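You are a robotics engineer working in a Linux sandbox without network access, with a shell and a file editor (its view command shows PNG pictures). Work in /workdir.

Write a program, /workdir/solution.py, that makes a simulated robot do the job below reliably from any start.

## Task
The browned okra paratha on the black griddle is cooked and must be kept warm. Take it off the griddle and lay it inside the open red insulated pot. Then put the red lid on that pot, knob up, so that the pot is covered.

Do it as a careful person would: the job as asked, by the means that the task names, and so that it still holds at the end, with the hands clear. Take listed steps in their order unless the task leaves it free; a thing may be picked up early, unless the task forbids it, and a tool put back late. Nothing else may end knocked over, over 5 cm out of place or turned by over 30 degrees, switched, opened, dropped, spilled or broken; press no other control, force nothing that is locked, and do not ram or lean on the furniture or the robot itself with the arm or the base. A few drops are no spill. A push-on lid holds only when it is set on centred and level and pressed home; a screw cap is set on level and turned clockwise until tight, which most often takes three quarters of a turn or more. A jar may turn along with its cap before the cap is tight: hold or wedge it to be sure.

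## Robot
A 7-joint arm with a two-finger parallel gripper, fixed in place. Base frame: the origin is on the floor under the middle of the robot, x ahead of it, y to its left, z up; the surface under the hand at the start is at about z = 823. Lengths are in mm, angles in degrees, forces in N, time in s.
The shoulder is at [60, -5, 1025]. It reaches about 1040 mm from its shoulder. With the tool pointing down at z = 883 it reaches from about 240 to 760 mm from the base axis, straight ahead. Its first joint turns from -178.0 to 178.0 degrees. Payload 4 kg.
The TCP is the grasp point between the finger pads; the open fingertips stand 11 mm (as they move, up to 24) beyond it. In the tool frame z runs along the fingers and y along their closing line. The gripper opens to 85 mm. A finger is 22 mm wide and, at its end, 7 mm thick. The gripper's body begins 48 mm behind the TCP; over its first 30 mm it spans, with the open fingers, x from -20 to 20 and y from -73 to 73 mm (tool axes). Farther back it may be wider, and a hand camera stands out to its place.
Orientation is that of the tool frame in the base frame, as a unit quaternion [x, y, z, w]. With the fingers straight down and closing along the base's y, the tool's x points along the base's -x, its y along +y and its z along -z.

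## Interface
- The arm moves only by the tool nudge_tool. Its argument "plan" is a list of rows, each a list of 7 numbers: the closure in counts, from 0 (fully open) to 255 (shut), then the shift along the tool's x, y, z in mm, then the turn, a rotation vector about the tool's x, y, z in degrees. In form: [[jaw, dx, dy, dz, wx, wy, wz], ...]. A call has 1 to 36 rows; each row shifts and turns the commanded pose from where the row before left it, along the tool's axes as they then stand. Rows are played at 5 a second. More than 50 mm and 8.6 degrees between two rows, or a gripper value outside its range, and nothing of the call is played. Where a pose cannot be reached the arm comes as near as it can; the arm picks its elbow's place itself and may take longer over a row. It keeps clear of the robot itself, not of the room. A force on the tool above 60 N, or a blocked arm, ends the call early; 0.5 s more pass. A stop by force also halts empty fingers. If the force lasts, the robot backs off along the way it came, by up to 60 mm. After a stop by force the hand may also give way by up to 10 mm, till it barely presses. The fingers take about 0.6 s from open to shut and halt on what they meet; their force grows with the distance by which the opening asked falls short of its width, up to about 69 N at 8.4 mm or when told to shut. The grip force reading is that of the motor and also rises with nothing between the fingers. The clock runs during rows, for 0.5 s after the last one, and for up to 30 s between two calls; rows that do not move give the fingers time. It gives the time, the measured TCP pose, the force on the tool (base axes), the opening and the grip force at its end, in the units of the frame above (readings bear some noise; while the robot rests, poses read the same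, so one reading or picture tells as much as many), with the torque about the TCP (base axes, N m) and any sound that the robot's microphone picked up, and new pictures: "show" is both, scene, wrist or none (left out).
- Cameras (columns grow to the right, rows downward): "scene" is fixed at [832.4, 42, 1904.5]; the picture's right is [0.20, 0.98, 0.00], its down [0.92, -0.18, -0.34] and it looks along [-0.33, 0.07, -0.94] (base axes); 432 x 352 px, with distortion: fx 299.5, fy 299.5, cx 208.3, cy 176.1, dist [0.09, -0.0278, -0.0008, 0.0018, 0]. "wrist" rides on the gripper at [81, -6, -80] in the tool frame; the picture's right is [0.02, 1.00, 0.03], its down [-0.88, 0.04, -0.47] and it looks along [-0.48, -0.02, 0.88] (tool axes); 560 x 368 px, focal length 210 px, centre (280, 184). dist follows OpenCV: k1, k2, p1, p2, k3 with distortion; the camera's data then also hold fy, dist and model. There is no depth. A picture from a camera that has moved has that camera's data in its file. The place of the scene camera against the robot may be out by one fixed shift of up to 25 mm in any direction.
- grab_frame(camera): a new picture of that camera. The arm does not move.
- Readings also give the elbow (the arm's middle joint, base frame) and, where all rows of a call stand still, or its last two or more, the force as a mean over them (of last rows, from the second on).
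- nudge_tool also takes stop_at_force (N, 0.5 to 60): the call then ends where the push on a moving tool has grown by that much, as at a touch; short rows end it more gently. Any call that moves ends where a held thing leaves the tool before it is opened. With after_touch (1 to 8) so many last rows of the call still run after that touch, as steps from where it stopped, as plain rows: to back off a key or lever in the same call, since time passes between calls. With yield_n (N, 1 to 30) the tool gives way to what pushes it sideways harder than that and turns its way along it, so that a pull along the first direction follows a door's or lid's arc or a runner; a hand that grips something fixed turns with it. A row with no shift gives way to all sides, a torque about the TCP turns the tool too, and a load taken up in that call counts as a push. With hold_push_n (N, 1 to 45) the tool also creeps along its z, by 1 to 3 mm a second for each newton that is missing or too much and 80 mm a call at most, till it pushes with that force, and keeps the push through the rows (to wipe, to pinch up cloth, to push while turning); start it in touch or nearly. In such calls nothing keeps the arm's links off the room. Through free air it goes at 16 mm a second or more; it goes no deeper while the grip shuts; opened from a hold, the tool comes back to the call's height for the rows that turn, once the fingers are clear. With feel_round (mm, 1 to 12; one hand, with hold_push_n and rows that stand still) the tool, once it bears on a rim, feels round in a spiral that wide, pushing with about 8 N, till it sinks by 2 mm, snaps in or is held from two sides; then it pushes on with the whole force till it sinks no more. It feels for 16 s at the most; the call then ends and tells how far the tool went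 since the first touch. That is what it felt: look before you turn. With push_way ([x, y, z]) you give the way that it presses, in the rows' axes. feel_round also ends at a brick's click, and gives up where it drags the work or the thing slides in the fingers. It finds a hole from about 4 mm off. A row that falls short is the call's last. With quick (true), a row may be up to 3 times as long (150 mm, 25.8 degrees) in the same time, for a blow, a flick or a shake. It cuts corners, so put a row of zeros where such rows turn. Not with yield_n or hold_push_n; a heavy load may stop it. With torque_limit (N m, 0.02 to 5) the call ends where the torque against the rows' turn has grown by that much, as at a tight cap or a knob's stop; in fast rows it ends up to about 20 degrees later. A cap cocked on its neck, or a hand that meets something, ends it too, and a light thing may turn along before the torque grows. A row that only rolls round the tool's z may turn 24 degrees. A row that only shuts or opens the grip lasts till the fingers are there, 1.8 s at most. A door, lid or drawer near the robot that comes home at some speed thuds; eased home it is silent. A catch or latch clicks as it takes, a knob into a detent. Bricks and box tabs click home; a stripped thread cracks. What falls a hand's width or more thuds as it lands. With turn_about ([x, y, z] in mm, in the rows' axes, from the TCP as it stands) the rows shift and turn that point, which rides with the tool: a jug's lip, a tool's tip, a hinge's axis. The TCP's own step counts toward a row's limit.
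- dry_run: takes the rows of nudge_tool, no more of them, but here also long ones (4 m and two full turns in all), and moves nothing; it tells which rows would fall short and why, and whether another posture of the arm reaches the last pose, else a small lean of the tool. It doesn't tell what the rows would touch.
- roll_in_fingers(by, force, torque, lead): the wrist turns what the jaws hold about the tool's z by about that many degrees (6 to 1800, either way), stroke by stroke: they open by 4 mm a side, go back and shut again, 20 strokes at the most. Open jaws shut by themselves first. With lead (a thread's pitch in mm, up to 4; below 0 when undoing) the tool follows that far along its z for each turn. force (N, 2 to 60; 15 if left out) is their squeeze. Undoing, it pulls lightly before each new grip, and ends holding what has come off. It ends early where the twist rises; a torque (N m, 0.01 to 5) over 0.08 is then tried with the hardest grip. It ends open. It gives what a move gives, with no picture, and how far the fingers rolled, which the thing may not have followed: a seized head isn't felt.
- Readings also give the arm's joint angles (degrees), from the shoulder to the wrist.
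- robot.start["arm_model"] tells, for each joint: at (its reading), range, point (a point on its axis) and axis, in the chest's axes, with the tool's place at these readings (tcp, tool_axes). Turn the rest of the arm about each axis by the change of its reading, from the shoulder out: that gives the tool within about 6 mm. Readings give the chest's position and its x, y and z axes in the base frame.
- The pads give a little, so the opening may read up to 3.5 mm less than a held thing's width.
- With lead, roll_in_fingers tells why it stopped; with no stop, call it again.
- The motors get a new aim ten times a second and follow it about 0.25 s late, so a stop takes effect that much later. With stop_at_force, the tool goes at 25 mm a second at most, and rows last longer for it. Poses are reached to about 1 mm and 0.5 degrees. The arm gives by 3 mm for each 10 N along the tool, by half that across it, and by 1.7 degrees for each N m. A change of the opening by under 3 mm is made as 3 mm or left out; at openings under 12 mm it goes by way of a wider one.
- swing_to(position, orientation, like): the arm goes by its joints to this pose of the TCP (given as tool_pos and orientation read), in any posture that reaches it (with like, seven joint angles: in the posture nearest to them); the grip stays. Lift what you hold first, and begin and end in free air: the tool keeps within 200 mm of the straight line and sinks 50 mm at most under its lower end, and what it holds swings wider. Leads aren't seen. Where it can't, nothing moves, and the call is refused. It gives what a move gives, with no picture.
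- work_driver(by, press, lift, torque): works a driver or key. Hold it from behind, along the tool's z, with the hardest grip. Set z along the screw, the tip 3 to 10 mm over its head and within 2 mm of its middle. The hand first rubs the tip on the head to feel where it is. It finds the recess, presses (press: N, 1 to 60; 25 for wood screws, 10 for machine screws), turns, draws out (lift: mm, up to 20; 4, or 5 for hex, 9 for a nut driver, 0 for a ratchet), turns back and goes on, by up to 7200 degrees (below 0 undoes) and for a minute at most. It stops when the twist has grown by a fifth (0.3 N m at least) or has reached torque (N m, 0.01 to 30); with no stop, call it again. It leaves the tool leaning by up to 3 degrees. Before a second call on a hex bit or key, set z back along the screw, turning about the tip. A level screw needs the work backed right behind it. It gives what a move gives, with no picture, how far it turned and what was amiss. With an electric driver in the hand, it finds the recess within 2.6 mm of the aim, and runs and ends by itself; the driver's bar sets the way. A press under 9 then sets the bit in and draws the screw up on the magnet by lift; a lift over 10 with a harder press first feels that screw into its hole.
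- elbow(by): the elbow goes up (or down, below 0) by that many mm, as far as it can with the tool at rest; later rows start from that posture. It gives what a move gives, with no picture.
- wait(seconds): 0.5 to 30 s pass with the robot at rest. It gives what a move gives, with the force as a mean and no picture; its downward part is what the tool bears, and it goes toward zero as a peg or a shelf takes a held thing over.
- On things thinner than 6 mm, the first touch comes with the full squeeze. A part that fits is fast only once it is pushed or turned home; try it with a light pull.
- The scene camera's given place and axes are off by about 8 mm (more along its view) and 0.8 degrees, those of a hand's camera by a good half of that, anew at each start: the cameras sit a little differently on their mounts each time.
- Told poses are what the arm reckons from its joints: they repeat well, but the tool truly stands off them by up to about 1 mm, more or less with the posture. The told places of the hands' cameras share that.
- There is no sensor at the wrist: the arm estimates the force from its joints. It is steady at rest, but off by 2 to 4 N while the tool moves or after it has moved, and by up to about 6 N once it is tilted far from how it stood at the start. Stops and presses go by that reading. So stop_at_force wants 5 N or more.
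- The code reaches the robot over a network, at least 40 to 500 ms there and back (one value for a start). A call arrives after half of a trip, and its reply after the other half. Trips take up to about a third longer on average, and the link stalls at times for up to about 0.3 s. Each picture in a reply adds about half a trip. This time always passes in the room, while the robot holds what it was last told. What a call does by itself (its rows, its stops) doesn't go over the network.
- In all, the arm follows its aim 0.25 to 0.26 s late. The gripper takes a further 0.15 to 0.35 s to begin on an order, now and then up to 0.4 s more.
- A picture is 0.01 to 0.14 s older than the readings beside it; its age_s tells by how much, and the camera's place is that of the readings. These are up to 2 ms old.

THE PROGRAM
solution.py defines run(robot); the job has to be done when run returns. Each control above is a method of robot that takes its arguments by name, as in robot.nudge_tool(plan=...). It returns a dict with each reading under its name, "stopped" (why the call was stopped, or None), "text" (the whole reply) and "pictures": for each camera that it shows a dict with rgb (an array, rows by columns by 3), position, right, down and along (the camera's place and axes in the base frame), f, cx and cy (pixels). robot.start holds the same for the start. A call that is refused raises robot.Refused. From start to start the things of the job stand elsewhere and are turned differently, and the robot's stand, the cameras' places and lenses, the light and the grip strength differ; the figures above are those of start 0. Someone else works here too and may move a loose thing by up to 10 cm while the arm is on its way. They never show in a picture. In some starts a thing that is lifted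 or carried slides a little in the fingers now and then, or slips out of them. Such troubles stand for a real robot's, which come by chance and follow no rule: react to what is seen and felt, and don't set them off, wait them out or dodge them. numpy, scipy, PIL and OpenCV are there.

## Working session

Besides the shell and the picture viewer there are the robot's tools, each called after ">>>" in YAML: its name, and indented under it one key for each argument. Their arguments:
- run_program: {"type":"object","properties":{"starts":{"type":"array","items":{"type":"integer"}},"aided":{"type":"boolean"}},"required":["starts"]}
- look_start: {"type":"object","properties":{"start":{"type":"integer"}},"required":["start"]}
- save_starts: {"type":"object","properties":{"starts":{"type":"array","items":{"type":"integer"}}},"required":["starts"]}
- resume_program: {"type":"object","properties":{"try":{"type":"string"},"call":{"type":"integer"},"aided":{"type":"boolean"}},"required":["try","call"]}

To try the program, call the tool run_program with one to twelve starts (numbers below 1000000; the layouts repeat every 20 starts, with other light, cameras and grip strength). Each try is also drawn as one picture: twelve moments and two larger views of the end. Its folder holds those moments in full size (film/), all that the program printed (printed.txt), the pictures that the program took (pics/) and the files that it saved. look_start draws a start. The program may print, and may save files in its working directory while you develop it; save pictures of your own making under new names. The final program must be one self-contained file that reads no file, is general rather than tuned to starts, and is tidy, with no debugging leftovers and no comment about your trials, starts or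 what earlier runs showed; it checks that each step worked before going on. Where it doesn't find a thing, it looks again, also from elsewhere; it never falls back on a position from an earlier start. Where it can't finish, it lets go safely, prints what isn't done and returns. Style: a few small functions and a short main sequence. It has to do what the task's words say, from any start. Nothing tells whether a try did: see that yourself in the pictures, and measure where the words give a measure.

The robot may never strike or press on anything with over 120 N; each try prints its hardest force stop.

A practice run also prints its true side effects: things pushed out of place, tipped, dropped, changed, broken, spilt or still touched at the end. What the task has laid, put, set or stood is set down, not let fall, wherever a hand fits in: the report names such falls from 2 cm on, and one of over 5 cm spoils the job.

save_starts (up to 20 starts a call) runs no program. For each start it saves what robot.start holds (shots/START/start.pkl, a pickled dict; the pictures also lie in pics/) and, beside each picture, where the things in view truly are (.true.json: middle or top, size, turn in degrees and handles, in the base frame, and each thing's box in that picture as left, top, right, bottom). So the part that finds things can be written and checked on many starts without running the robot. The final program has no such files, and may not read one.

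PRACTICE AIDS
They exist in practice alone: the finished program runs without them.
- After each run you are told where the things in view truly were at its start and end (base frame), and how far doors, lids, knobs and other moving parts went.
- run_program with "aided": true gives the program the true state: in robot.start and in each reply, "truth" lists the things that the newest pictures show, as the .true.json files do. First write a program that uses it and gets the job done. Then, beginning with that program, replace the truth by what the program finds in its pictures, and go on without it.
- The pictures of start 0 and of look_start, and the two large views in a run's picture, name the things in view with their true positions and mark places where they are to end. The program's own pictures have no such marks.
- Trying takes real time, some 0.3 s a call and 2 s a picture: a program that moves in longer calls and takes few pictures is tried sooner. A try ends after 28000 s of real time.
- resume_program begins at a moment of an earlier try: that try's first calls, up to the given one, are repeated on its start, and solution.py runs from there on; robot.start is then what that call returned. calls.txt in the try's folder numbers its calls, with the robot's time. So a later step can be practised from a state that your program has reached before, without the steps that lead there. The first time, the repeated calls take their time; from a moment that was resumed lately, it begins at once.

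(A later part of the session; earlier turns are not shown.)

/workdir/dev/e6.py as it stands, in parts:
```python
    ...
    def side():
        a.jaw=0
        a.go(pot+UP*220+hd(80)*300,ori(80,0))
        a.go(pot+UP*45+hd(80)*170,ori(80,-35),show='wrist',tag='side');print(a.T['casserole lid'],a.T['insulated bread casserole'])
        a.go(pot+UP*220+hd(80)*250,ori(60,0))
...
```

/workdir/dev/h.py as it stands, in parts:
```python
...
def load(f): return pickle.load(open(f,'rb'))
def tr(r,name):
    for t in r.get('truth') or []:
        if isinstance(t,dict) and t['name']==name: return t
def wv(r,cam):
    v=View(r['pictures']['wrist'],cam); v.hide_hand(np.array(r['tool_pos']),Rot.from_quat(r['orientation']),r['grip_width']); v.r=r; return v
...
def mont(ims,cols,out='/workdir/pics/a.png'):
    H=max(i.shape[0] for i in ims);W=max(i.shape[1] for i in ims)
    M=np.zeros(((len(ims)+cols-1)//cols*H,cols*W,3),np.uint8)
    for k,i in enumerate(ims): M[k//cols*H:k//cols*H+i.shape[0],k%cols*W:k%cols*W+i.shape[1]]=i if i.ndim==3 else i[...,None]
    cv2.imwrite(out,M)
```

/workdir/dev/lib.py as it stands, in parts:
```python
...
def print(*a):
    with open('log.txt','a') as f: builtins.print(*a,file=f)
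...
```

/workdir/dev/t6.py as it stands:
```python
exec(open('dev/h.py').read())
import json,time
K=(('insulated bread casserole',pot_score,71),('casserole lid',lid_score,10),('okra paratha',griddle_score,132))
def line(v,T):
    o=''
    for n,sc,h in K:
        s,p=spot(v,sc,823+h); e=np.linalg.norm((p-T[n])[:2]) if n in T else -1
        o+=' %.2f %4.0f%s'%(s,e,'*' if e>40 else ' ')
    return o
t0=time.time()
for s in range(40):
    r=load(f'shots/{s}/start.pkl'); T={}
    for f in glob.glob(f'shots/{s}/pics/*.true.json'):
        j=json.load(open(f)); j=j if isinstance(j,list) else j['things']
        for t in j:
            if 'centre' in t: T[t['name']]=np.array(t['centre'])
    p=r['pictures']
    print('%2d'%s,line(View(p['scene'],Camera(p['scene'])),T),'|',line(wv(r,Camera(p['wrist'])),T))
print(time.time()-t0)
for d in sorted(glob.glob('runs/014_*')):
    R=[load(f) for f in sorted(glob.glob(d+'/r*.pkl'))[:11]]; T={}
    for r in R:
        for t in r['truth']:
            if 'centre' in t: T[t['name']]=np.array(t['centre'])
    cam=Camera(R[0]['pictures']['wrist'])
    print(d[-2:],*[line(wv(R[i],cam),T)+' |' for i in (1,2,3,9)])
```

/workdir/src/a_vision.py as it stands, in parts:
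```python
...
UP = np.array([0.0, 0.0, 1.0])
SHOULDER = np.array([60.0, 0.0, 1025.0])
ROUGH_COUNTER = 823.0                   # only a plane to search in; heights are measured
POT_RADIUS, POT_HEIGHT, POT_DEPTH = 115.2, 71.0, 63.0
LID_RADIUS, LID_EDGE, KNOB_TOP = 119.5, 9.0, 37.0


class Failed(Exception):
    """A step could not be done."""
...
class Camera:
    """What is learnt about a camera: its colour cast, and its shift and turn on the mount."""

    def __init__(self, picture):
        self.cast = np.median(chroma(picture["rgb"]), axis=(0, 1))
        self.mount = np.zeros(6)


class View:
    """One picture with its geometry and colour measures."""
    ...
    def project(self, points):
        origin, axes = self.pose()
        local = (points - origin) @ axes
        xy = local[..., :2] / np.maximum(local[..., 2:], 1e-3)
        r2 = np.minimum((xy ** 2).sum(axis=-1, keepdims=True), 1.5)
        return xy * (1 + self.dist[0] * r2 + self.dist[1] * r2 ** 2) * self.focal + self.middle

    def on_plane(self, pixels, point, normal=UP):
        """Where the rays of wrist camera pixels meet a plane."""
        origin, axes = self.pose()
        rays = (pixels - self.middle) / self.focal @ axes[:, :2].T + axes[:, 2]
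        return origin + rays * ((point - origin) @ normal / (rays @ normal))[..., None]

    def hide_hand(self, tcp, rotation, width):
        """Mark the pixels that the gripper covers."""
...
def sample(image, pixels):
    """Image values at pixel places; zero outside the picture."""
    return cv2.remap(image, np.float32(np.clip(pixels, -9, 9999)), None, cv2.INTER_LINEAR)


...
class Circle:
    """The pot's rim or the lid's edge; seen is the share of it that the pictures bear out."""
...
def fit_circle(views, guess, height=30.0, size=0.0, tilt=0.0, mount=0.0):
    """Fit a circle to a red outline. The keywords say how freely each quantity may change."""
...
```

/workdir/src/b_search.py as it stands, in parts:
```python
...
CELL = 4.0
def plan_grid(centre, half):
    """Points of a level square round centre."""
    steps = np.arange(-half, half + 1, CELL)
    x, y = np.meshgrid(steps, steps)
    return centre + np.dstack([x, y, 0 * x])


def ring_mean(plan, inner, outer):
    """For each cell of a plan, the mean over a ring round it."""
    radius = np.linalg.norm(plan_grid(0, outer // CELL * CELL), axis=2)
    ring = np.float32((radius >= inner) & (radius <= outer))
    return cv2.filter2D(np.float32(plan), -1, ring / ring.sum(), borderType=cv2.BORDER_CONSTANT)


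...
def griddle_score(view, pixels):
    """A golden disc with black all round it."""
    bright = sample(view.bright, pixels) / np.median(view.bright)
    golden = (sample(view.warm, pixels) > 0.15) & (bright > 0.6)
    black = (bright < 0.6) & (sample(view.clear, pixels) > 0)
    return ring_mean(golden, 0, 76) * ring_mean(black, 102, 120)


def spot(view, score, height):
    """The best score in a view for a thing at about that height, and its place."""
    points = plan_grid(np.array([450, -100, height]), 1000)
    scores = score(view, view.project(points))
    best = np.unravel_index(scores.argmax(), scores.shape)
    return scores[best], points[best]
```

View /workdir/pics/a.png

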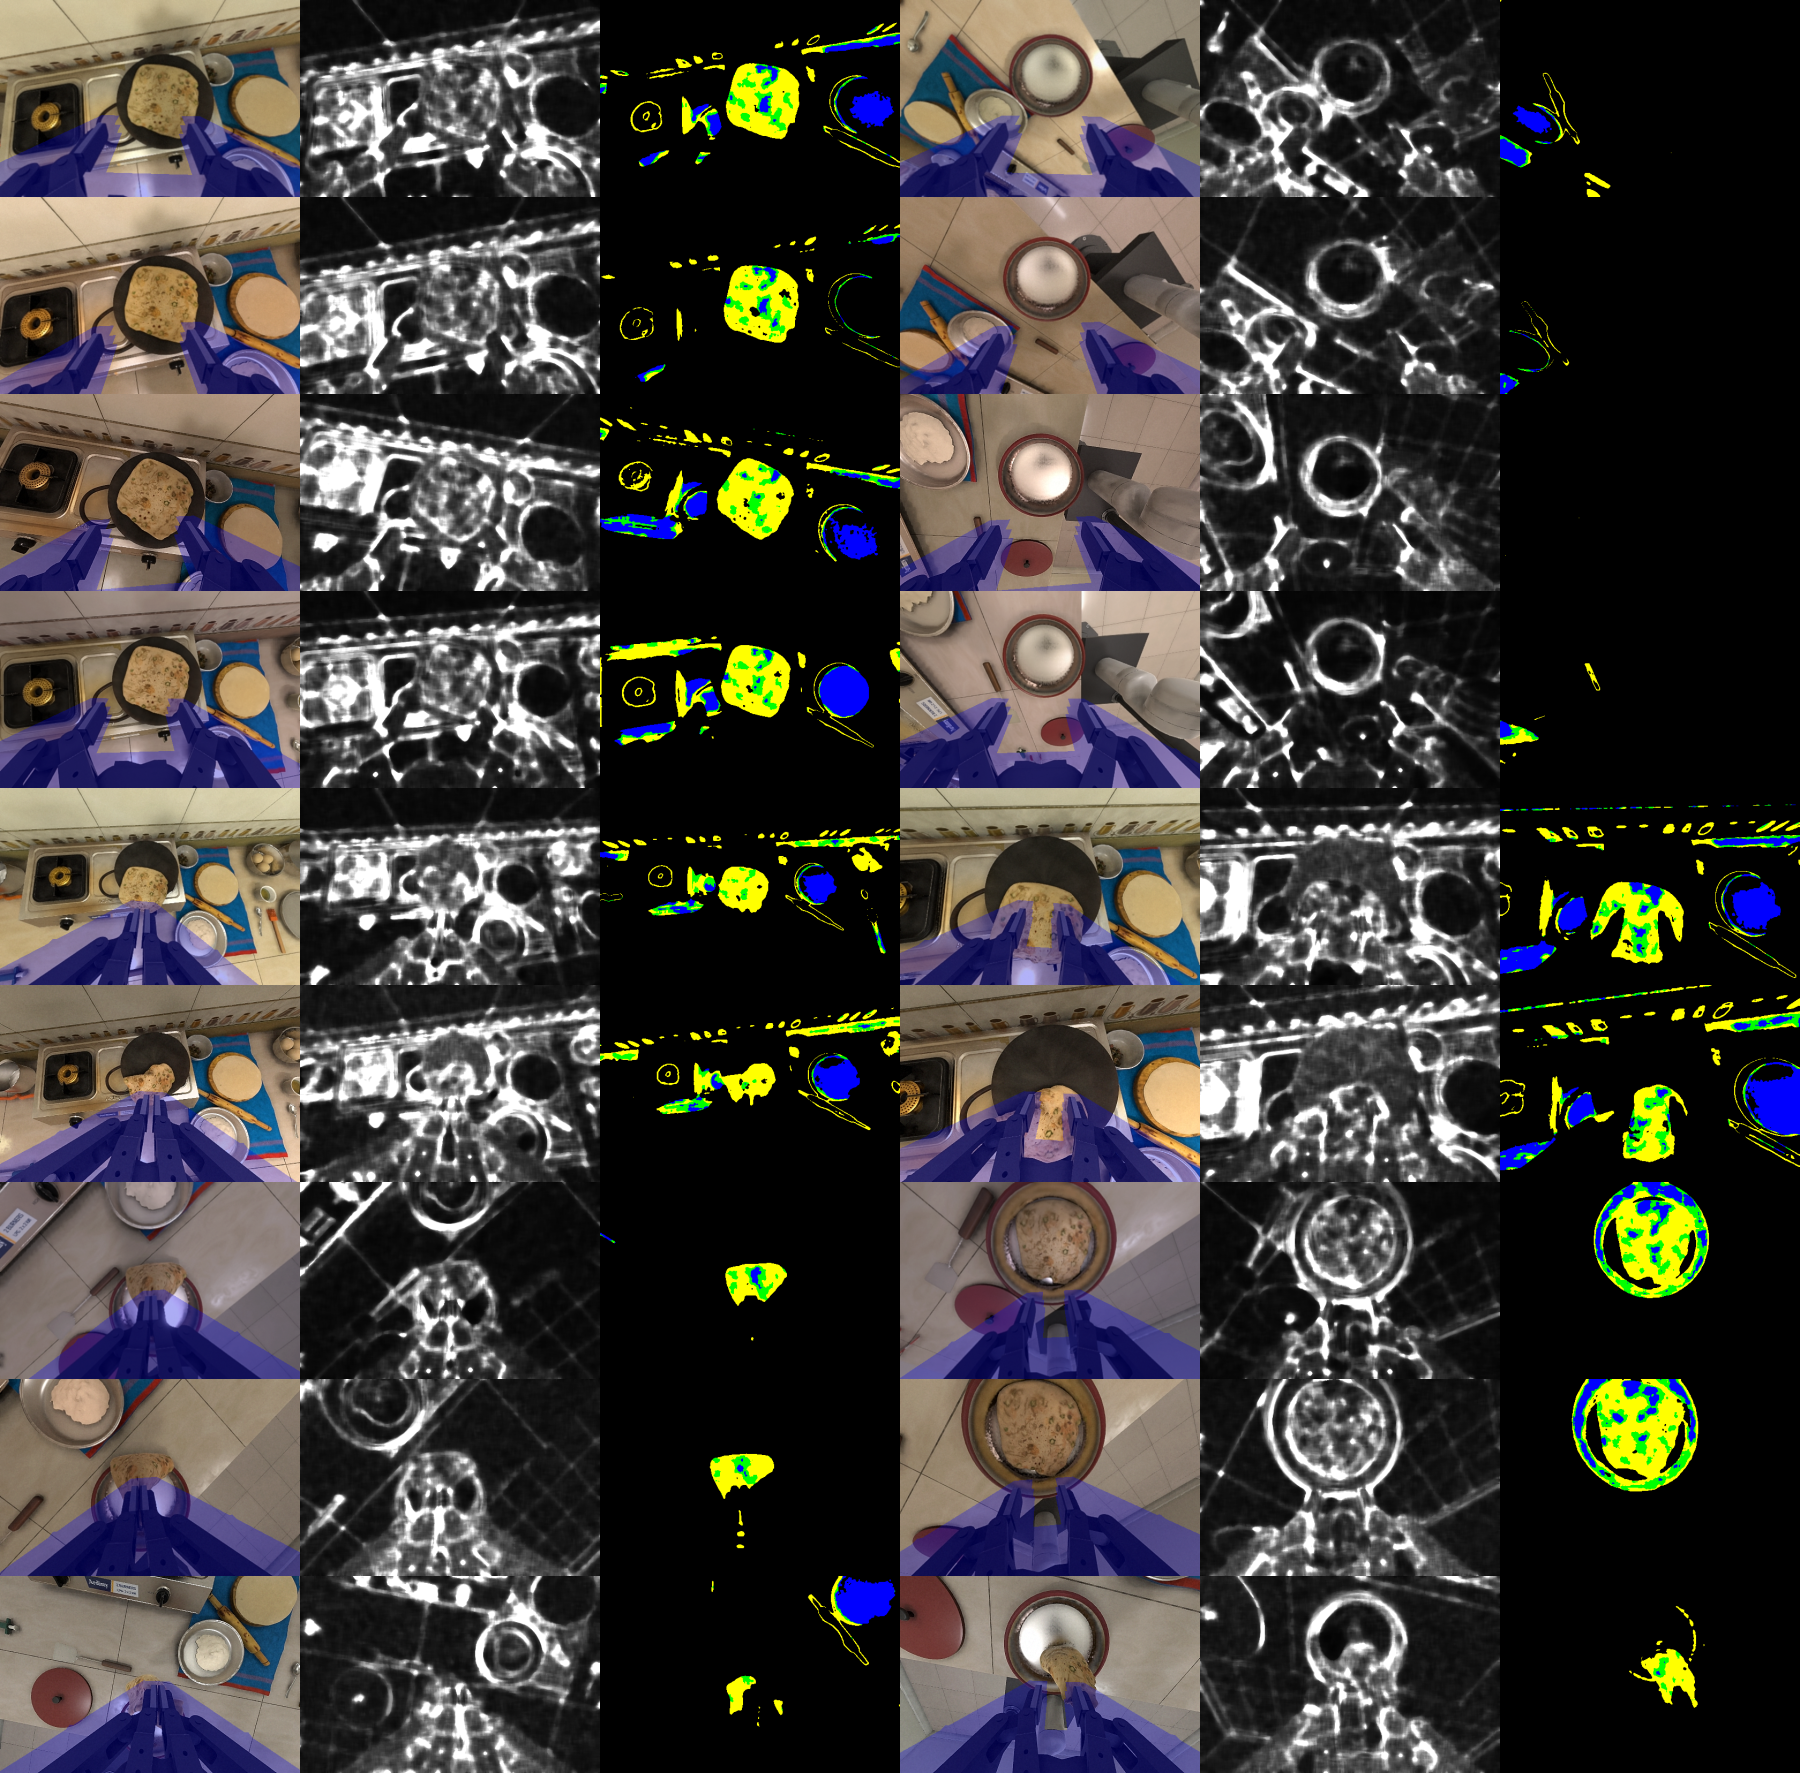

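```bash
cd /workdir; cat > dev/t9.py <<'E'
exec(open('dev/h.py').read())
import json
np.set_printoptions(precision=0)
for s in range(40):
    r=load(f'shots/{s}/start.pkl'); T={}
    for f in glob.glob(f'shots/{s}/pics/*.true.json'):
        j=json.load(open(f)); j=j if isinstance(j,list) else j['things']
        for t in j:
            if 'centre' in t: T[t['name']]=np.array(t['centre'])
    p=r['pictures']['scene']; v=View(p,Camera(p))
    P=T['okra paratha']; L=T['casserole lid']; K=T['insulated bread casserole']
    c=np.median(sample(v.chroma,v.project(plan_grid(P,40))),(0,1))
    px=v.project(plan_grid(.65*L+.35*np.r_[P[:2],L[2]],70))
    k=np.median(sample(v.chroma,px),(0,1))
    az=lambda p:np.degrees(np.arctan2(p[1],p[0]-60)); rr=lambda p:np.hypot(p[1],p[0]-60)
    print(s,'par',c*100,'par-counter',(c-k)*100,'| P %.0f %.0f  pot %.0f %.0f lid %.0f %.0f  d %.0f'%(az(P),rr(P),az(K),rr(K),az(L),rr(L),np.linalg.norm(L-K)),r['tool_pos'],np.array(r['joint angles']) if s<20 else '')
E
python3 dev/t9.py
```

```text
0 par [14. 33.] par-counter [13. 32.] | P 11 868  pot 14 282 lid 59 500  d 364 [429.8, -163.8, 1127.7] [  -2.   13.   29.   78.   -6.   91. -150.]
1 par [ 7. 37.] par-counter [ 5. 36.] | P 10 869  pot -3 241 lid 55 473  d 401 [374.9, 33.3, 1177.3] [115. -28.  69.  83.  27. 106. 139.]
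2 par [12. 21.] par-counter [ 7. 16.] | P -11 837  pot -54 404 lid 33 292  d 488 [155.4, -342.1, 1152.9] [ -75.    6.    0.   81.    0.   93. -105.]
3 par [11. 30.] par-counter [11. 34.] | P -3 858  pot -17 282 lid 57 388  d 408 [365.1, 252.9, 1193.5] [ 37.  12.  -3.  65.   1. 102. 140.]
4 par [12. 24.] par-counter [11. 23.] | P -10 841  pot -47 398 lid 24 277  d 402 [286.7, -243.6, 1129.9] [ -45.    2.    3.   89.   -0.   89. -132.]
5 par [11. 27.] par-counter [11. 25.] | P -65 907  pot -88 401 lid -42 293  d 290 [266.1, -265.5, 1119.5] [ -51.    3.    2.   90.   -0.   87. -128.]
6 par [ 8. 30.] par-counter [ 5. 29.] | P -13 849  pot -49 345 lid 22 230  d 350 [375.7, 23.0, 1194.5] [112. -24.  72.  80.  24. 107. 146.]
7 par [16. 29.] par-counter [18. 34.] | P -8 840  pot -37 288 lid 58 404  d 520 [461.5, 0.6, 1122.8] [127. -36.  84.  81.  37. 101. 144.]
8 par [11. 25.] par-counter [11. 18.] | P -10 852  pot -56 407 lid -3 231  d 327 [374.9, -28.0, 1197.0] [106. -28.  69.  79.  27. 109. 150.]
9 par [13. 23.] par-counter [15. 26.] | P -7 866  pot -42 377 lid 48 350  d 514 [262.3, -269.7, 1189.5] [ -32.    3.   24.   77.   -1.  100. -125.]
10 par [12. 21.] par-counter [10. 20.] | P -8 865  pot -25 317 lid 24 292  d 253 [390.5, -242.7, 1121.5] [ -16.   14.   28.   78.   -6.   90. -137.]
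11 par [13. 38.] par-counter [11. 33.] | P -18 854  pot -66 500 lid 25 252  d 564 [376.5, -341.1, 1128.6] [ -34.   21.   21.   66.   -8.   94. -127.]
12 par [10. 29.] par-counter [ 9. 25.] | P -47 879  pot -84 412 lid -6 344  d 478 [212.1, -310.4, 1167.9] [ -40.    4.   26.   80.   -2.   96. -113.]
13 par [ 8. 33.] par-counter [ 2. 29.] | P -10 848  pot -50 446 lid 25 256  d 454 [236.5, -292.4, 1206.4] [ -37.    4.   25.   73.   -2.  103. -118.]
14 par [ 9. 28.] par-counter [ 8. 28.] | P -17 848  pot -61 438 lid 15 272  d 457 [160.1, -339.8, 1129.0] [ -73.    5.    1.   86.   -0.   89. -106.]
15 par [ 8. 32.] par-counter [ 7. 27.] | P -8 829  pot -55 361 lid 45 341  d 537 [359.5, 111.6, 1215.9] [126. -18.  79.  75.  19. 108. 138.]
16 par [12. 35.] par-counter [ 6. 35.] | P -61 905  pot -96 407 lid -28 308  d 406 [172.7, -334.0, 1124.3] [ -71.    5.    0.   87.    0.   88. -108.]
17 par [11. 31.] par-counter [11. 21.] | P -8 866  pot -34 310 lid 22 283  d 279 [387.6, -187.8, 1131.5] [  -2.    9.   34.   82.   -5.   90. -144.]
18 par [18. 33.] par-counter [18. 26.] | P -6 859  pot -47 378 lid 23 304  d 396 [456.4, -58.4, 1131.4] [  45.   31.   95.   79.  -32.  102. -137.]
19 par [11. 31.] par-counter [ 4. 31.] | P -12 838  pot -51 351 lid 51 416  d 599 [221.6, -303.5, 1148.7] [ -62.    4.    0.   84.    0.   92. -118.]
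20 par [13. 23.] par-counter [10. 23.] | P 11 868  pot 14 282 lid 59 500  d 364 [277.7, 253.9, 1127.4] 
21 par [11. 30.] par-counter [11. 26.] | P 10 869  pot -3 241 lid 55 473  d 401 [250.7, 280.0, 1172.8] 
22 par [10. 29.] par-counter [10. 22.] | P -11 838  pot -54 404 lid 34 293  d 489 [369.9, 68.6, 1152.3] 
23 par [11. 25.] par-counter [10. 26.] | P -3 858  pot -17 282 lid 57 388  d 408 [279.0, 252.1, 1198.7] 
24 par [ 9. 42.] par-counter [ 8. 42.] | P -10 841  pot -47 398 lid 24 277  d 402 [359.4, 111.9, 1211.7] 
25 par [ 9. 31.] par-counter [ 4. 30.] | P -65 907  pot -88 401 lid -42 293  d 290 [88.0, -365.6, 1120.1] 
26 par [13. 31.] par-counter [12. 23.] | P -13 849  pot -49 345 lid 22 230  d 350 [427.3, -168.7, 1126.0] 
27 par [13. 28.] par-counter [13. 30.] | P -8 840  pot -37 288 lid 58 404  d 520 [430.7, 189.3, 1122.0] 
28 par [12. 31.] par-counter [12. 28.] | P -10 852  pot -56 407 lid -3 231  d 327 [230.9, -296.9, 1144.1] 
29 par [ 8. 30.] par-counter [ 9. 33.] | P -7 866  pot -42 377 lid 48 350  d 514 [348.3, 142.5, 1261.5] 
30 par [ 9. 32.] par-counter [ 5. 34.] | P -8 865  pot -25 317 lid 24 293  d 253 [381.1, 205.4, 1122.0] 
31 par [11. 28.] par-counter [10. 21.] | P -18 854  pot -66 500 lid 25 252  d 564 [357.1, -119.0, 1162.1] 
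32 par [12. 25.] par-counter [ 9. 20.] | P -47 879  pot -84 412 lid -6 344  d 478 [52.0, -372.4, 1128.4] 
33 par [14. 32.] par-counter [13. 27.] | P -10 848  pot -50 446 lid 25 256  d 454 [430.7, 161.5, 1126.6] 
34 par [13. 32.] par-counter [ 8. 27.] | P -17 848  pot -61 438 lid 15 272  d 457 [373.7, -267.7, 1129.1] 
35 par [11. 27.] par-counter [13. 23.] | P -8 829  pot -55 361 lid 45 341  d 537 [374.9, -33.3, 1204.4] 
36 par [10. 30.] par-counter [10. 18.] | P -61 905  pot -96 407 lid -28 308  d 406 [397.5, -230.7, 1168.5] 
37 par [11. 24.] par-counter [11. 14.] | P -8 866  pot -34 310 lid 22 283  d 279 [237.8, -291.7, 1159.6] 
38 par [11. 27.] par-counter [11. 17.] | P -6 859  pot -47 378 lid 23 304  d 396 [209.2, -312.5, 1163.3] 
39 par [14. 30.] par-counter [12. 15.] | P -12 838  pot -51 351 lid 51 416  d 599 [357.2, -118.7, 1146.2] 
```

```bash
cd /workdir; python3 - <<'E'
s=open('src/a_vision.py').read()
s=s.replace('''        return origin + rays * ((point - origin) @ normal / (rays @ normal))[..., None]''','''        return origin + rays * ((point - origin) @ normal / (rays @ normal + 1e-9))[..., None]''')
s=s.replace('''LID_RADIUS, LID_EDGE, KNOB_TOP = 119.5, 9.0, 37.0
''','''LID_RADIUS, LID_EDGE = 119.5, 9.0       # the lid's outline, and its height over the lid's foot
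KNOB_HEIGHT = 28.0                      # top of the knob over the lid's outline
GRIDDLE_HEIGHT = 130.0                  # roughly, over the counter
ATTEMPTS = 5
''')
s=s.replace('''        self.mount = np.zeros(6)
''','''        self.mount = np.zeros(6)
        self.paratha_colour = None
''').replace("its colour cast, and its shift and turn on the mount.","how it shows colours and how it sits on its mount.")
open('src/a_vision.py','w').write(s)
s=open('src/b_search.py').read()
s=s.replace('''    golden = (sample(view.warm, pixels) > 0.15) & (bright > 0.6)
    black = (bright < 0.6) & (sample(view.clear, pixels) > 0)
    return ring_mean(golden, 0, 76) * ring_mean(black, 102, 120)
''','''    golden = (sample(view.warm, pixels) > 0.1) & (bright > 0.6)
    clear = sample(view.clear, pixels) > 0
    black = (bright < 0.6) & (sample(view.red, pixels) > -0.25) & clear
    return (ring_mean(golden, 0, 76) * ring_mean(black, 102, 120)
            / np.maximum(ring_mean(clear, 102, 120), 0.7))


def paratha_pixels(view):
    """Pixels that have the paratha's colour and its mottling; raw dough is smooth."""
    off = cv2.GaussianBlur(view.chroma, (0, 0), 1.5) - view.camera.paratha_colour
    coloured = (np.abs(off[..., 0]) < 0.13) & (off[..., 1] > -0.11) & (off[..., 1] < 0.2)
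    smooth = np.uint8(cv2.GaussianBlur(view.bright, (0, 0), 1.0))
    specks = np.abs(np.log((smooth + 10.0) / (cv2.medianBlur(smooth, 11) + 10.0))) > 0.01
    mottled = np.uint8(coloured & (cv2.blur(np.float32(specks), (13, 13)) > 0.5))
    disc = cv2.getStructuringElement(cv2.MORPH_ELLIPSE, (21, 21))
    return np.float32(cv2.morphologyEx(mottled, cv2.MORPH_CLOSE, disc) & coloured)


def paratha_score(view, pixels):
    """A broad patch of paratha, wherever it lies."""
    return ring_mean(sample(paratha_pixels(view), pixels), 0, 72)
''')
s+='''

def surface_heights(first, second, pixels, levels):
    """For pixels of the first view, the level at which the second view shows the same."""
    def detail(view):
        shade = np.log(view.bright + 10)
        return cv2.GaussianBlur(shade, (0, 0), 1) - cv2.GaussianBlur(shade, (0, 0), 4)

    def local(image):
        return cv2.GaussianBlur(image, (0, 0), 2.5)

    here, there = sample(np.tanh(20 * detail(first)), pixels), np.tanh(20 * detail(second))
    matches = []
    for level in levels:
        other = sample(there, second.project(first.on_plane(pixels, level * UP)))
        matches.append(local(here * other) / np.sqrt(local(here ** 2) * local(other ** 2) + 1e-6))
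    return levels[np.argmax(matches, axis=0)]


def paratha_points(views, guess, counter):
    """Points all over the paratha that lies near guess, from two views side by side."""
    pixels = views[0].project(plan_grid(guess, 180))
    plan = cv2.medianBlur(np.uint8(sample(paratha_pixels(views[0]), pixels) > 0.5), 5)
    plan = cv2.morphologyEx(plan, cv2.MORPH_OPEN, cv2.getStructuringElement(cv2.MORPH_ELLIPSE, (9, 9)))
    labels = cv2.connectedComponents(plan)[1]
    patch = plan.astype(bool) & (labels == labels.flat[(ring_mean(plan, 0, 72) * plan).argmax()])
    if patch.sum() * CELL ** 2 < 4000:
        raise Failed("the paratha is not where it seemed to be")
    heights = surface_heights(*views, pixels, counter + np.arange(-10, 190, 2.0))
    return views[0].on_plane(pixels[patch], heights[patch][:, None] * UP)
'''
open('src/b_search.py','w').write(s)
E
cat > dev/t10.py <<'E'
exec(open('dev/h.py').read())
import time
ims=[]
for d in sorted(glob.glob('runs/014_*')):
    R=[load(f) for f in sorted(glob.glob(d+'/r*.pkl'))[:11]]
    t=tr(R[0],'insulated bread casserole'); T=np.array([*t['centre'][:2],t['foot_top_z'][1]])
    cam=Camera(R[0]['pictures']['wrist']); V=[wv(R[i],cam) for i in range(3,11)]
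    pot=fit_circle(V[:6],Circle(T+[5,-5,6],115.),size=4,mount=1)
    s,g=spot(V[6],griddle_score,pot.centre[2]-71+130)
    cam.paratha_colour=np.median(sample(V[6].chroma,V[6].project(plan_grid(g,48))),(0,1))
    t0=time.time(); pts=paratha_points(V[6:],g,pot.centre[2]-71); t0=time.time()-t0
    t=tr(R[9],'okra paratha'); P=np.array(t['centre'])
    print(d[-2:],'%.2f'%s,pts.mean(0)-P,np.percentile(pts[:,2],[0,2,25,50,75,98,100])-P[2],len(pts)*16,t['top_z']-P[2],'%.2fs'%t0, ['%.2f'%spot(v,paratha_score,880)[0] for v in V])
    im=np.zeros((240,240,3),np.uint8)
    for p in pts-P: cv2.circle(im,(int(p[0]+120),int(p[1]+120)),3,cv2.applyColorMap(np.uint8([[np.clip(128+p[2]*10,0,255)]]),cv2.COLORMAP_JET)[0,0].tolist(),-1)
    ims.append(im)
mont(ims,5)
E
python3 dev/t10.py; python3 dev/t6.py | head -40 | cut -c1-38 | awk '{printf "%s:%s/%s ", $1,$6,$7}'
```

```text
13 0.98 [1.5 1.8 0. ] [-45.1  -3.1  -1.1   0.9   0.9   0.9   4.9] 29200 5.0 0.11s ['0.09', '0.10', '0.00', '0.16', '0.43', '0.01', '1.00', '1.00']
14 0.99 [1.4 0.8 0.2] [-74.6 -16.6   1.4   1.4   1.4   3.4   7.4] 29664 5.0 0.10s ['0.12', '0.14', '0.00', '0.20', '0.27', '0.01', '1.00', '1.00']
15 0.98 [2.6 2.3 0.2] [-23.9  -3.9   0.1   0.1   0.1   2.1   2.1] 27376 5.0 0.10s ['0.05', '0.02', '0.00', '0.09', '0.18', '0.00', '0.99', '0.99']
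16 0.99 [3.2 1.9 3.5] [-3.6  0.4  2.4  2.4  4.4  8.4 36.4] 26064 5.0 0.10s ['0.00', '0.00', '0.00', '0.04', '0.10', '0.00', '0.97', '0.96']
17 0.99 [0.8 0.9 2.5] [-20.9  -0.9   1.1   3.1   3.1   7.1   9.1] 28592 5.0 0.10s ['0.03', '0.18', '0.01', '0.45', '1.00', '0.01', '1.00', '1.00']
18 0.97 [1.5 3.4 2. ] [-53.6  -1.6   0.4   2.4   2.4   8.4  22.4] 28144 5.0 0.09s ['0.11', '0.08', '0.02', '0.20', '0.74', '0.00', '1.00', '1.00']
19 0.99 [ 1.6 -0.4  0.8] [-52.6  -0.6  -0.6   1.4   1.4   3.4   9.4] 29024 4.0 0.10s ['0.13', '0.05', '0.00', '0.21', '0.25', '0.00', '1.00', '1.00']
21 0.97 [0.8 0.8 3.2] [-0.7  1.3  1.3  3.3  3.3  7.3  9.3] 28576 4.0 0.09s ['0.13', '0.20', '0.07', '0.01', '0.00', '0.00', '1.00', '1.00']
23 0.99 [-0.8  0.3  4.3] [-33.1   2.9   2.9   4.9   4.9   6.9  12.9] 29200 5.0 0.10s ['0.08', '0.17', '0.07', '0.08', '0.67', '0.00', '1.00', '1.00']
27 0.98 [-0.2  1.2  0.9] [-49.7  -1.7   0.3   0.3   2.3   4.3  16.3] 27680 5.0 0.10s ['0.01', '0.08', '0.00', '0.12', '0.91', '0.00', '1.00', '0.99']
0:0.99/17 1:0.99/13 2:0.98/10 3:0.99/12 4:0.94/43* 5:0.98/13 6:0.98/10 7:0.99/9 8:0.98/9 9:0.99/14 10:0.98/14 11:0.98/11 12:0.98/7 13:0.97/10 14:0.98/15 15:0.70/10 16:0.99/5 17:0.98/14 18:0.99/17 19:0.99/20 20:0.98/19 21:0.99/18 22:0.99/3 23:0.99/15 24:0.97/5 25:0.99/29 26:0.99/2 27:0.99/16 28:0.99/13 29:1.00/26 30:0.97/16 31:0.98/25 32:0.99/11 33:0.99/6 34:0.94/35 35:0.98/10 36:0.98/14 37:0.97/20 38:0.99/18 39:0.98/16 
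```

View /workdir/pics/a.png

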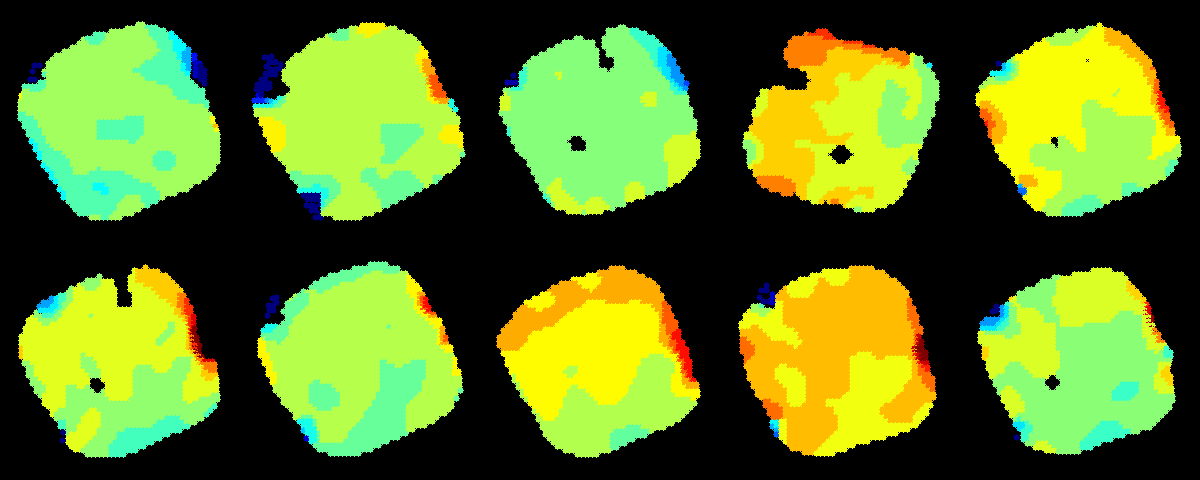

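```bash
cd /workdir; cat > src/c_arm.py <<'E'


# ---------------------------------------------------------------- the arm

def azimuth(point):
    return np.degrees(np.arctan2(point[1] - SHOULDER[1], point[0] - SHOULDER[0]))


def yaw(degrees):
    return Rot.from_euler("z", degrees, degrees=True)


def outward(point):
    """The level direction from the shoulder toward a point."""
    return yaw(azimuth(point)).apply([1, 0, 0])


def aim(point, gap, lean=0.0, roll=0.0):
    """A tool pose that points at a place from gap mm away, leaning outward as reach allows."""
    leans = np.arange(-40.0, 71.0)
    back = (gap + WRIST_TO_TCP) * np.array([np.sin(np.radians(leans)), np.cos(np.radians(leans))])
    stretch = np.hypot(np.hypot(*(point - SHOULDER)[:2]) - back[0], point[2] - SHOULDER[2] + back[1])
    leans = leans[(stretch > 270) & (stretch < 700)]
    if not len(leans):
        raise Failed("a place is out of reach")
    lean = leans[np.abs(leans - lean).argmin()]
    rotation = Rot.from_euler("ZYX", [azimuth(point), -lean, 180], degrees=True) * yaw(roll)
    return point - rotation.apply([0, 0, gap]), rotation


class Arm:
    """The robot, moved by poses in the base frame."""

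    def __init__(self, robot):
        self.robot = robot
        self.camera = Camera(robot.start["pictures"]["wrist"])
        self.opening = 85.0
        self.read(robot.start)

    def read(self, reply):
        self.tcp = np.array(reply["tool_pos"])
        self.rotation = Rot.from_quat(reply["orientation"])
        self.width = reply["grip_width"]
        return reply

    def look(self):
        reply = self.read(self.robot.grab_frame(camera="wrist"))
        view = View(reply["pictures"]["wrist"], self.camera)
        view.hide_hand(self.tcp, self.rotation, self.width)
        return view

    def play(self, rows, **options):
        """Play rows of shift and turn at the present opening; returns why they stopped, if so."""
        plan = [[255 - 3 * self.opening, *map(float, row)] for row in rows]
        for first in range(0, len(plan), 36):
            reply = self.read(self.robot.nudge_tool(plan=plan[first:first + 36], **options))
            if reply["stopped"]:
                return reply["stopped"]
        return None

    def rows_to(self, tcp, rotation, step):
        """Rows that lead to a pose on an arc round the shoulder, about step mm each."""
        sweep = azimuth(tcp) - azimuth(self.tcp)
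        start, end = self.tcp - SHOULDER, yaw(-sweep).apply(tcp - SHOULDER)
        turn = (self.rotation.inv() * yaw(-sweep) * rotation).as_rotvec()
        for count in range(1, 400):
            shares = np.linspace(0, 1, count + 1)[:, None]
            sweeps = yaw(shares * sweep)
            places = sweeps.apply(start + shares * (end - start))
            poses = sweeps * self.rotation * Rot.from_rotvec(shares * turn)
            shifts = poses[:-1].inv().apply(np.diff(places, axis=0))
            turns = (poses[:-1].inv() * poses[1:]).as_rotvec(degrees=True)
            if max(np.linalg.norm(np.vstack([shifts, 5.5 * turns]), axis=1)) <= step:
                break
        return np.hstack([shifts, turns])

    def move(self, tcp, rotation, step=45.0, within=5.0, **options):
        """Go to a pose, correcting until it is reached."""
        for _ in range(3):
            stopped = self.play(self.rows_to(tcp, rotation, step), **options)
            if stopped:
                raise Failed(stopped)
            if np.linalg.norm(self.tcp - tcp) < within:
                return
        if np.linalg.norm(self.tcp - tcp) > 10:
            raise Failed("the arm did not reach a pose")

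    def touch_down(self, distance):
        """Sink gently; tells whether something was touched."""
        return bool(self.play(self.rows_to(self.tcp - distance * UP, self.rotation, 1.5), stop_at_force=6))

    def grip(self, *openings):
        self.opening = float(openings[-1])
        self.read(self.robot.nudge_tool(plan=[[255 - 3 * w, 0, 0, 0, 0, 0, 0] for w in openings]))

    def travel(self, tcp, rotation, **options):
        """Go to a pose by way of a height that clears what stands on the counter."""
        if np.hypot(*(tcp - self.tcp)[:2]) > 130:
            if self.tcp[2] < TRAVEL_HEIGHT - 5:
                self.move(np.r_[self.tcp[:2], TRAVEL_HEIGHT], self.rotation)
            if tcp[2] < TRAVEL_HEIGHT:
                self.move(np.r_[tcp[:2], TRAVEL_HEIGHT], rotation)
        self.move(tcp, rotation, **options)

    def look_at(self, point, gap, lean=0.0, roll=0.0):
        self.travel(*aim(point, gap, lean, roll))
        return self.look()

    def take_posture(self):
        """Elbow up and hand camera on the far side, the posture that all the work is done in."""
        for heading in (np.clip(azimuth(self.tcp), -60, 30), -20, 10, -50):
            tcp, rotation = aim(SHOULDER + yaw(heading).apply([400, 0, 150]), 0, 20)
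            try:
                self.read(self.robot.swing_to(position=tcp.tolist(), orientation=rotation.as_quat().tolist(),
                                              like=[float(heading), 0, 0, 90, 0, 70, 0]))
            except self.robot.Refused:
                continue
            if np.linalg.norm(self.tcp - tcp) < 10:
                return
        raise Failed("the arm could not take its working posture")

    def let_go(self, holding):
        """Set down whatever is held, open and rise."""
        if holding:
            self.touch_down(self.tcp[2] - ROUGH_COUNTER)
        self.grip(max(self.opening, 50))
        self.play(self.rows_to(*aim(np.r_[self.tcp[:2], max(self.tcp[2], TRAVEL_HEIGHT + 40)], 0, 10), 20))
        self.grip(85)


def search(arm, name, score, height, hints):
    """Look for a thing at the likely places first, then all over the counter."""
    sweep = [np.r_[(SHOULDER + yaw(heading).apply([distance, 0, 0]))[:2], height]
             for distance in (380, 720) for heading in (-20, 20, 60, -60, -100)]
    for place in [*hints, *sweep]:
        try:
            pose = aim(place, 260, 20)
        except Failed:
            continue
        arm.travel(*pose)
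        value, found = spot(arm.look(), score, height)
        if value > 0.55:
            return found
    raise Failed(f"the {name} was not found")
E
cat > src/d_task.py <<'E'


# ---------------------------------------------------------------- the pot

def measure_pot(arm, hints):
    """Measure the rim from several sides, which also tells how the camera sits on the hand."""
    for _ in range(ATTEMPTS):
        guess = search(arm, "pot", pot_score, ROUGH_COUNTER + POT_HEIGHT, hints)
        sides = ((180, 20, 0), (200, 0, -80), (110, 0, -80), (110, 0, 80), (200, 0, 80), (150, 0, 0))
        views = [arm.look_at(guess, *side) for side in sides]
        pot = fit_circle(views, Circle(guess, POT_RADIUS), size=4, mount=1)
        if all(np.linalg.norm(fit_circle([view], pot).centre - pot.centre) < 5 for view in views) and pot.seen > 0.5:
            return pot
        arm.camera.mount, hints = np.zeros(6), [pot.centre]
    raise Failed("the pot could not be measured")


def pot_from_above(arm, pot):
    """Look into the pot; returns where it is now, and the view."""
    for _ in range(ATTEMPTS):
        view = arm.look_at(pot.centre, 150)
        now = fit_circle([view], pot, height=0)
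        if now.seen > 0.4 and np.linalg.norm(now.centre - pot.centre) < 20:
            return now, view
        pot = replace(pot, centre=search(arm, "pot", pot_score, pot.centre[2], [pot.centre]))
    raise Failed("the pot could not be measured")


# ---------------------------------------------------------------- the paratha

def find_paratha(arm, counter, hints):
    """Points on the paratha. It is known by the griddle at first, and by its looks after that."""
    on_griddle = arm.camera.paratha_colour is None
    guess = search(arm, "paratha", griddle_score if on_griddle else paratha_score,
                   counter + GRIDDLE_HEIGHT * (1 if on_griddle else 0.6), hints)
    aside = 35 * np.cross(UP, outward(guess))
    views = [arm.look_at(guess + side, 190, 28) for side in (aside, -aside)]
    if on_griddle:
        value, guess = spot(views[0], griddle_score, guess[2])
        if value < 0.6:
            raise Failed("the paratha is not where it seemed to be")
        colours = sample(views[0].chroma, views[0].project(plan_grid(guess, 48)))
        arm.camera.paratha_colour = np.median(colours, axis=(0, 1))
    return paratha_points(views, guess, counter)


def pinch_place(points):
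    """A level spot with room for both fingers, toward the paratha's near edge."""
    middle = points.mean(axis=0)
    wanted = middle - 55 * outward(middle)
    local = yaw(-azimuth(middle)).apply(points)
    support = np.array([(np.abs(local - p) < [20, 36, 7]).all(axis=1).sum() for p in local])
    good = points[support >= 0.85 * np.percentile(support, 90)]
    return good[np.linalg.norm((good - wanted)[:, :2], axis=1).argmin()]


def paratha_in_hand(arm):
    """Whether paratha shows round the fingertips."""
    view = arm.look()
    tips = view.project(arm.tcp + arm.rotation.apply([0, 0, FINGERTIP]))
    across, down = np.meshgrid(np.arange(-45, 46), np.arange(-40, 11))
    return sample(paratha_pixels(view), tips + np.dstack([across, down])).mean() > 0.08


def pick_paratha(arm, place):
    """Pinch up a fold of the paratha, softly, and lift it until it hangs free."""
    arm.opening = 55.0
    arm.travel(*aim(place + 70 * UP, FINGERTIP, 28))
    view = arm.look()
    if sample(paratha_pixels(view), view.project(plan_grid(place + 15 * outward(place), 16))).mean() < 0.3:
        raise Failed("the paratha was moved")
    arm.move(*aim(place + 14 * UP, FINGERTIP, 28), stop_at_force=10)
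    if not arm.touch_down(45):
        raise Failed("nothing was felt under the paratha")
    arm.grip(30, 12, FOLD, FOLD)
    for height, lean, step in ((60, 30, 12), (215, 35, 20)):
        arm.move(*aim(place + height * UP + 20 * outward(place), FINGERTIP, lean), step=step)


def lay_paratha(arm, pot, grip_offset):
    """Lower the hanging edge into the far side of the pot and draw the rest down after it."""
    def hover(out, height, lean, step, **options):
        place = pot.centre + out * outward(pot.centre) + (height - POT_DEPTH) * UP
        arm.move(*aim(place, FINGERTIP, lean), step=step, **options)

    hover(160, 300, 25, 30)
    hover(110, 280, 15, 25)
    if not paratha_in_hand(arm):
        raise Failed("the paratha is not in the fingers")
    value, found = spot(arm.look(), pot_score, pot.centre[2])
    if value > 0.4 and np.linalg.norm(found - pot.centre) > 12:
        pot = replace(pot, centre=found)
    for waypoint in ((150, 215, 25, 25), (60, 185, 25, 15), (25, 130, 22, 12), (-20, 60, 10, 12)):
        hover(*waypoint)
    hover(np.clip(grip_offset, -52, 0), 15, 0, 10)
    arm.grip(40)
    hover(-30, 150, 0, 30)
    arm.opening = 85.0


def paratha_in_pot(view, pot):
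    """Whether the paratha lies on the pot's floor, with none of it on the rim."""
    paratha = paratha_pixels(view)
    floor = sample(paratha, view.project(plan_grid(pot.centre - POT_DEPTH * UP, 56)))
    rim = sample(paratha, view.project(pot.points(-2)[None]))
    return floor.mean() > 0.4 and rim.sum() < 2


def move_paratha(arm, pot, hints):
    """Bring the paratha into the pot; returns the pot as last seen."""
    for _ in range(ATTEMPTS):
        try:
            points = find_paratha(arm, pot.centre[2] - POT_HEIGHT, hints)
            place = pinch_place(points)
            hints = [place]
            pick_paratha(arm, place)
            lay_paratha(arm, pot, (place - points.mean(axis=0)) @ outward(place))
        except Failed as trouble:
            print(f"Paratha: {trouble}")
            hints = [np.r_[arm.tcp[:2], pot.centre[2]], *hints]
            arm.let_go(False)
        pot, view = pot_from_above(arm, pot)
        if arm.camera.paratha_colour is not None and paratha_in_pot(view, pot):
            return pot
    raise Failed("the paratha could not be laid in the pot")


# ---------------------------------------------------------------- the lid

def fit_lid(views, guess, **freedom):
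    """The lid's outline. Its rounded edge makes it look a little farther off than it is."""
    lid = fit_circle(views, guess, **freedom)
    toward = (views[-1].position - lid.centre) * [1, 1, 0]
    return replace(lid, centre=lid.centre + toward / 70)


def find_lid(arm, counter, hints):
    guess = search(arm, "lid", lid_score, counter + LID_EDGE, hints)
    views = [arm.look_at(guess, gap) for gap in (260, 160)]
    lid = fit_lid(views, Circle(guess, LID_RADIUS), size=2, tilt=15)
    if lid.seen < 0.45:
        raise Failed("the lid could not be measured")
    return lid if np.linalg.norm(lid.tilt) > 3 else fit_lid(views, replace(lid, tilt=np.zeros(2)), size=2)


def grasp_lid(arm, lid):
    """Come down on the knob in stages, following the lid if it is moved, and grip it."""
    gaps = (100, KNOB_HEIGHT + 35, KNOB_HEIGHT)
    stage = 0
    for _ in range(12):
        arm.opening = 50.0 if stage else 85.0
        rotation = lid.rotation * aim(lid.centre, KNOB_HEIGHT)[1]
        care = dict(within=1.0, stop_at_force=10) if stage == 2 else {}
        arm.move(lid.centre + gaps[stage] * lid.normal, rotation, **care)
        view = arm.look()
        guesses = (lid, replace(lid, centre=spot(view, lid_score, lid.centre[2])[1]))
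        now = max((fit_lid([view], guess) for guess in guesses), key=lambda fit: fit.seen)
        if now.seen < 0.25:
            raise Failed("the lid is no longer there")
        moved = np.linalg.norm(now.centre - lid.centre) > 4
        if moved and stage == 2:
            arm.move(lid.centre + gaps[1] * lid.normal, rotation)
        lid, stage = now, 0 if moved else stage + 1
        if stage == len(gaps):
            arm.grip(18)
            if not 22 < arm.width < 34:
                raise Failed("the fingers missed the knob")
            return lid
    raise Failed("the lid does not lie still")


def held_lid(arm, guess):
    """Where the lid in the fingers is now; it may have slid."""
    lid = fit_lid([arm.look()], guess, tilt=10)
    if lid.seen < 0.2 or arm.width < 22 or np.linalg.norm(lid.centre - arm.tcp) > KNOB_HEIGHT + 25:
        raise Failed("the lid slipped from the fingers")
    return lid


def carry_lid(arm, lid, target, **options):
    """Bring the held lid level, with its middle at target."""
    turn = yaw(azimuth(target) - azimuth(lid.centre)) * lid.rotation.inv()
    arm.move(target + turn.apply(arm.tcp - lid.centre), turn * arm.rotation, step=22, **options)
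    return held_lid(arm, Circle(target, lid.radius))


def is_seated(lid, pot):
    return (lid.centre[2] - pot.centre[2] < 3.5 and np.linalg.norm(lid.tilt) < 2
            and np.linalg.norm(lid.centre - pot.centre) < 20)


def seat_lid(arm, lid, pot):
    """Carry the lid over the pot, set it on, and ease it to and fro until it sinks home."""
    rise = max(pot.centre[2] + 35 - lid.points()[:, 2].min(), 0) * UP
    arm.move(arm.tcp + rise, arm.rotation, step=15)
    lid = held_lid(arm, replace(lid, centre=lid.centre + rise))
    lid = carry_lid(arm, lid, pot.centre + 35 * UP)
    for _ in range(3):
        lid = carry_lid(arm, lid, pot.centre + 16 * UP)
        if np.hypot(*(lid.centre - pot.centre)[:2]) < 0.5:
            break
    hang = lid.centre - arm.tcp
    if not arm.touch_down(28):
        raise Failed("the pot is not under the lid")
    for way in (0, 1, 1, -1, -1, -1, -1, 1, 1):
        if way:
            arm.play([[0, 0, 0, *arm.rotation.inv().apply(way * UP)]] * 8, hold_push_n=5)
        lid = held_lid(arm, Circle(arm.tcp + hang, lid.radius))
        if is_seated(lid, pot):
            break
    return lid


def cover_pot(arm, pot, hints):
    for _ in range(ATTEMPTS):
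        try:
            lid = grasp_lid(arm, find_lid(arm, pot.centre[2] - POT_HEIGHT, hints))
            lid = seat_lid(arm, lid, pot)
            arm.let_go(False)
            lid = fit_lid([arm.look_at(lid.centre, 120)], lid, tilt=10)
            if lid.seen > 0.4 and is_seated(lid, pot):
                return
        except Failed as trouble:
            print(f"Lid: {trouble}")
            arm.let_go(False)
        hints = [np.r_[arm.tcp[:2], pot.centre[2] - POT_HEIGHT], *hints]
    raise Failed("the lid could not be seated on the pot")


# ---------------------------------------------------------------- the job

def hints_from_scene(robot):
    """Likely places of the pot, the paratha and the lid, each as a list that may be empty."""
    picture = robot.start["pictures"]["scene"]
    view = View(picture, Camera(picture))
    finds = [spot(view, score, ROUGH_COUNTER + height) for score, height in
             ((pot_score, POT_HEIGHT), (griddle_score, GRIDDLE_HEIGHT), (lid_score, LID_EDGE))]
    return [[place] if value > 0.35 else [] for value, place in finds]


def run(robot):
    arm = Arm(robot)
    pot_hints, paratha_hints, lid_hints = hints_from_scene(robot)
    left = "the paratha is not in the pot and the pot is not covered"
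    try:
        arm.take_posture()
        pot = measure_pot(arm, pot_hints)
        pot = move_paratha(arm, pot, paratha_hints)
        left = "the pot is not covered"
        cover_pot(arm, pot, lid_hints)
        print("Done: the paratha is in the pot and the lid is on.")
    except (Failed, robot.Refused) as trouble:
        print(f"Not done: {left} ({trouble}).")
        arm.let_go(False)
E
python3 - <<'E'
s=open('/workdir/src/a_vision.py').read()
s=s.replace('''ATTEMPTS = 5
''','''WRIST_TO_TCP, FINGERTIP = 310.0, 24.0    # the fingertips stand so far beyond the TCP when shut
TRAVEL_HEIGHT = 1040.0
FOLD = 2.8                              # opening that holds a fold of paratha without denting it
ATTEMPTS = 5
''')
open('/workdir/src/a_vision.py','w').write(s)
E
cat > dev/wrap.py <<'E'


# ======== development wrapper
import pickle, functools, traceback
np.set_printoptions(precision=1, suppress=True, linewidth=200)
def log(*a):
    with open('log.txt', 'a') as f: print(*a, file=f)
class Rec:
    def __init__(s, robot):
        s.robot = robot; s.start = robot.start; s.Refused = robot.Refused; s.n = 0; s.T = {}
        s.note('start', {}, robot.start)
    def note(s, name, kw, r):
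        tt = ''
        for t in r.get('truth') or []:
            if isinstance(t, dict) and t['name'] in ('okra paratha', 'casserole lid', 'insulated bread casserole'):
                s.T[t['name']] = t
                if r.get('pictures'): tt += ' <%s %s t%s y%s>' % (t['name'][-3:], t['centre'], t.get('tilt', t.get('top_z')), t.get('yaw', ''))
        if r.get('pictures'):
            pickle.dump(r, open('r%03d.pkl' % s.n, 'wb')); log(s.n, 'pic', tt)
        else:
            log(s.n, name[:5], len(kw.get('plan', [])), {k: v for k, v in kw.items() if k in ('stop_at_force', 'hold_push_n')} or '', 't', r['time_s'], 'p', r['tool_pos'], 'f', r['ft_force'], 'w', r['grip_width'], r['gripper_force'], 'j', np.round(r['joint angles']).astype(int), r['stopped'] or '', 'SOUND ' + r['text'][r['text'].lower().find('sound'):][:80] if 'sound' in r['text'].lower() else '')
        s.n += 1
        return r
    def __getattr__(s, name):
        return lambda **kw: s.note(name, kw, getattr(s.robot, name)(**kw))
def traced(f):
    @functools.wraps(f)
    def g(*a, **k):
        try: out = f(*a, **k)
        except Failed as e: log('  ##', f.__name__, 'FAILED', e); raise
        o = out[0] if isinstance(out, tuple) and isinstance(out[0], Circle) else out
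        if isinstance(o, np.ndarray) and o.ndim == 2: o = (len(o), o.mean(0))
        if isinstance(o, Circle): o = '%s r%.1f tilt%s seen%.2f' % (o.centre, o.radius, o.tilt, o.seen)
        log('  ##', f.__name__, a[1].__name__ if f.__name__ == 'spot' else '', o)
        return out
    return g
for _n in 'spot search measure_pot pot_from_above find_paratha pinch_place paratha_in_hand pick_paratha lay_paratha paratha_in_pot fit_lid find_lid grasp_lid is_seated seat_lid cover_pot move_paratha'.split():
    if _n in globals(): globals()[_n] = traced(globals()[_n])
real_run = run
def run(robot):
    globals().get('trial', real_run)(Rec(robot))
E
cat > dev/x_lid.py <<'E'
def move_paratha(arm, pot, hints):
    return pot_from_above(arm, pot)[0]
E
cat > dev/build.sh <<'E'
#!/bin/sh
cd /workdir; cat src/*.py "$@" > solution.py; python3 -c "import solution"
E
chmod +x dev/build.sh; dev/build.sh dev/wrap.py dev/x_lid.py
```

```text
(no output)
```

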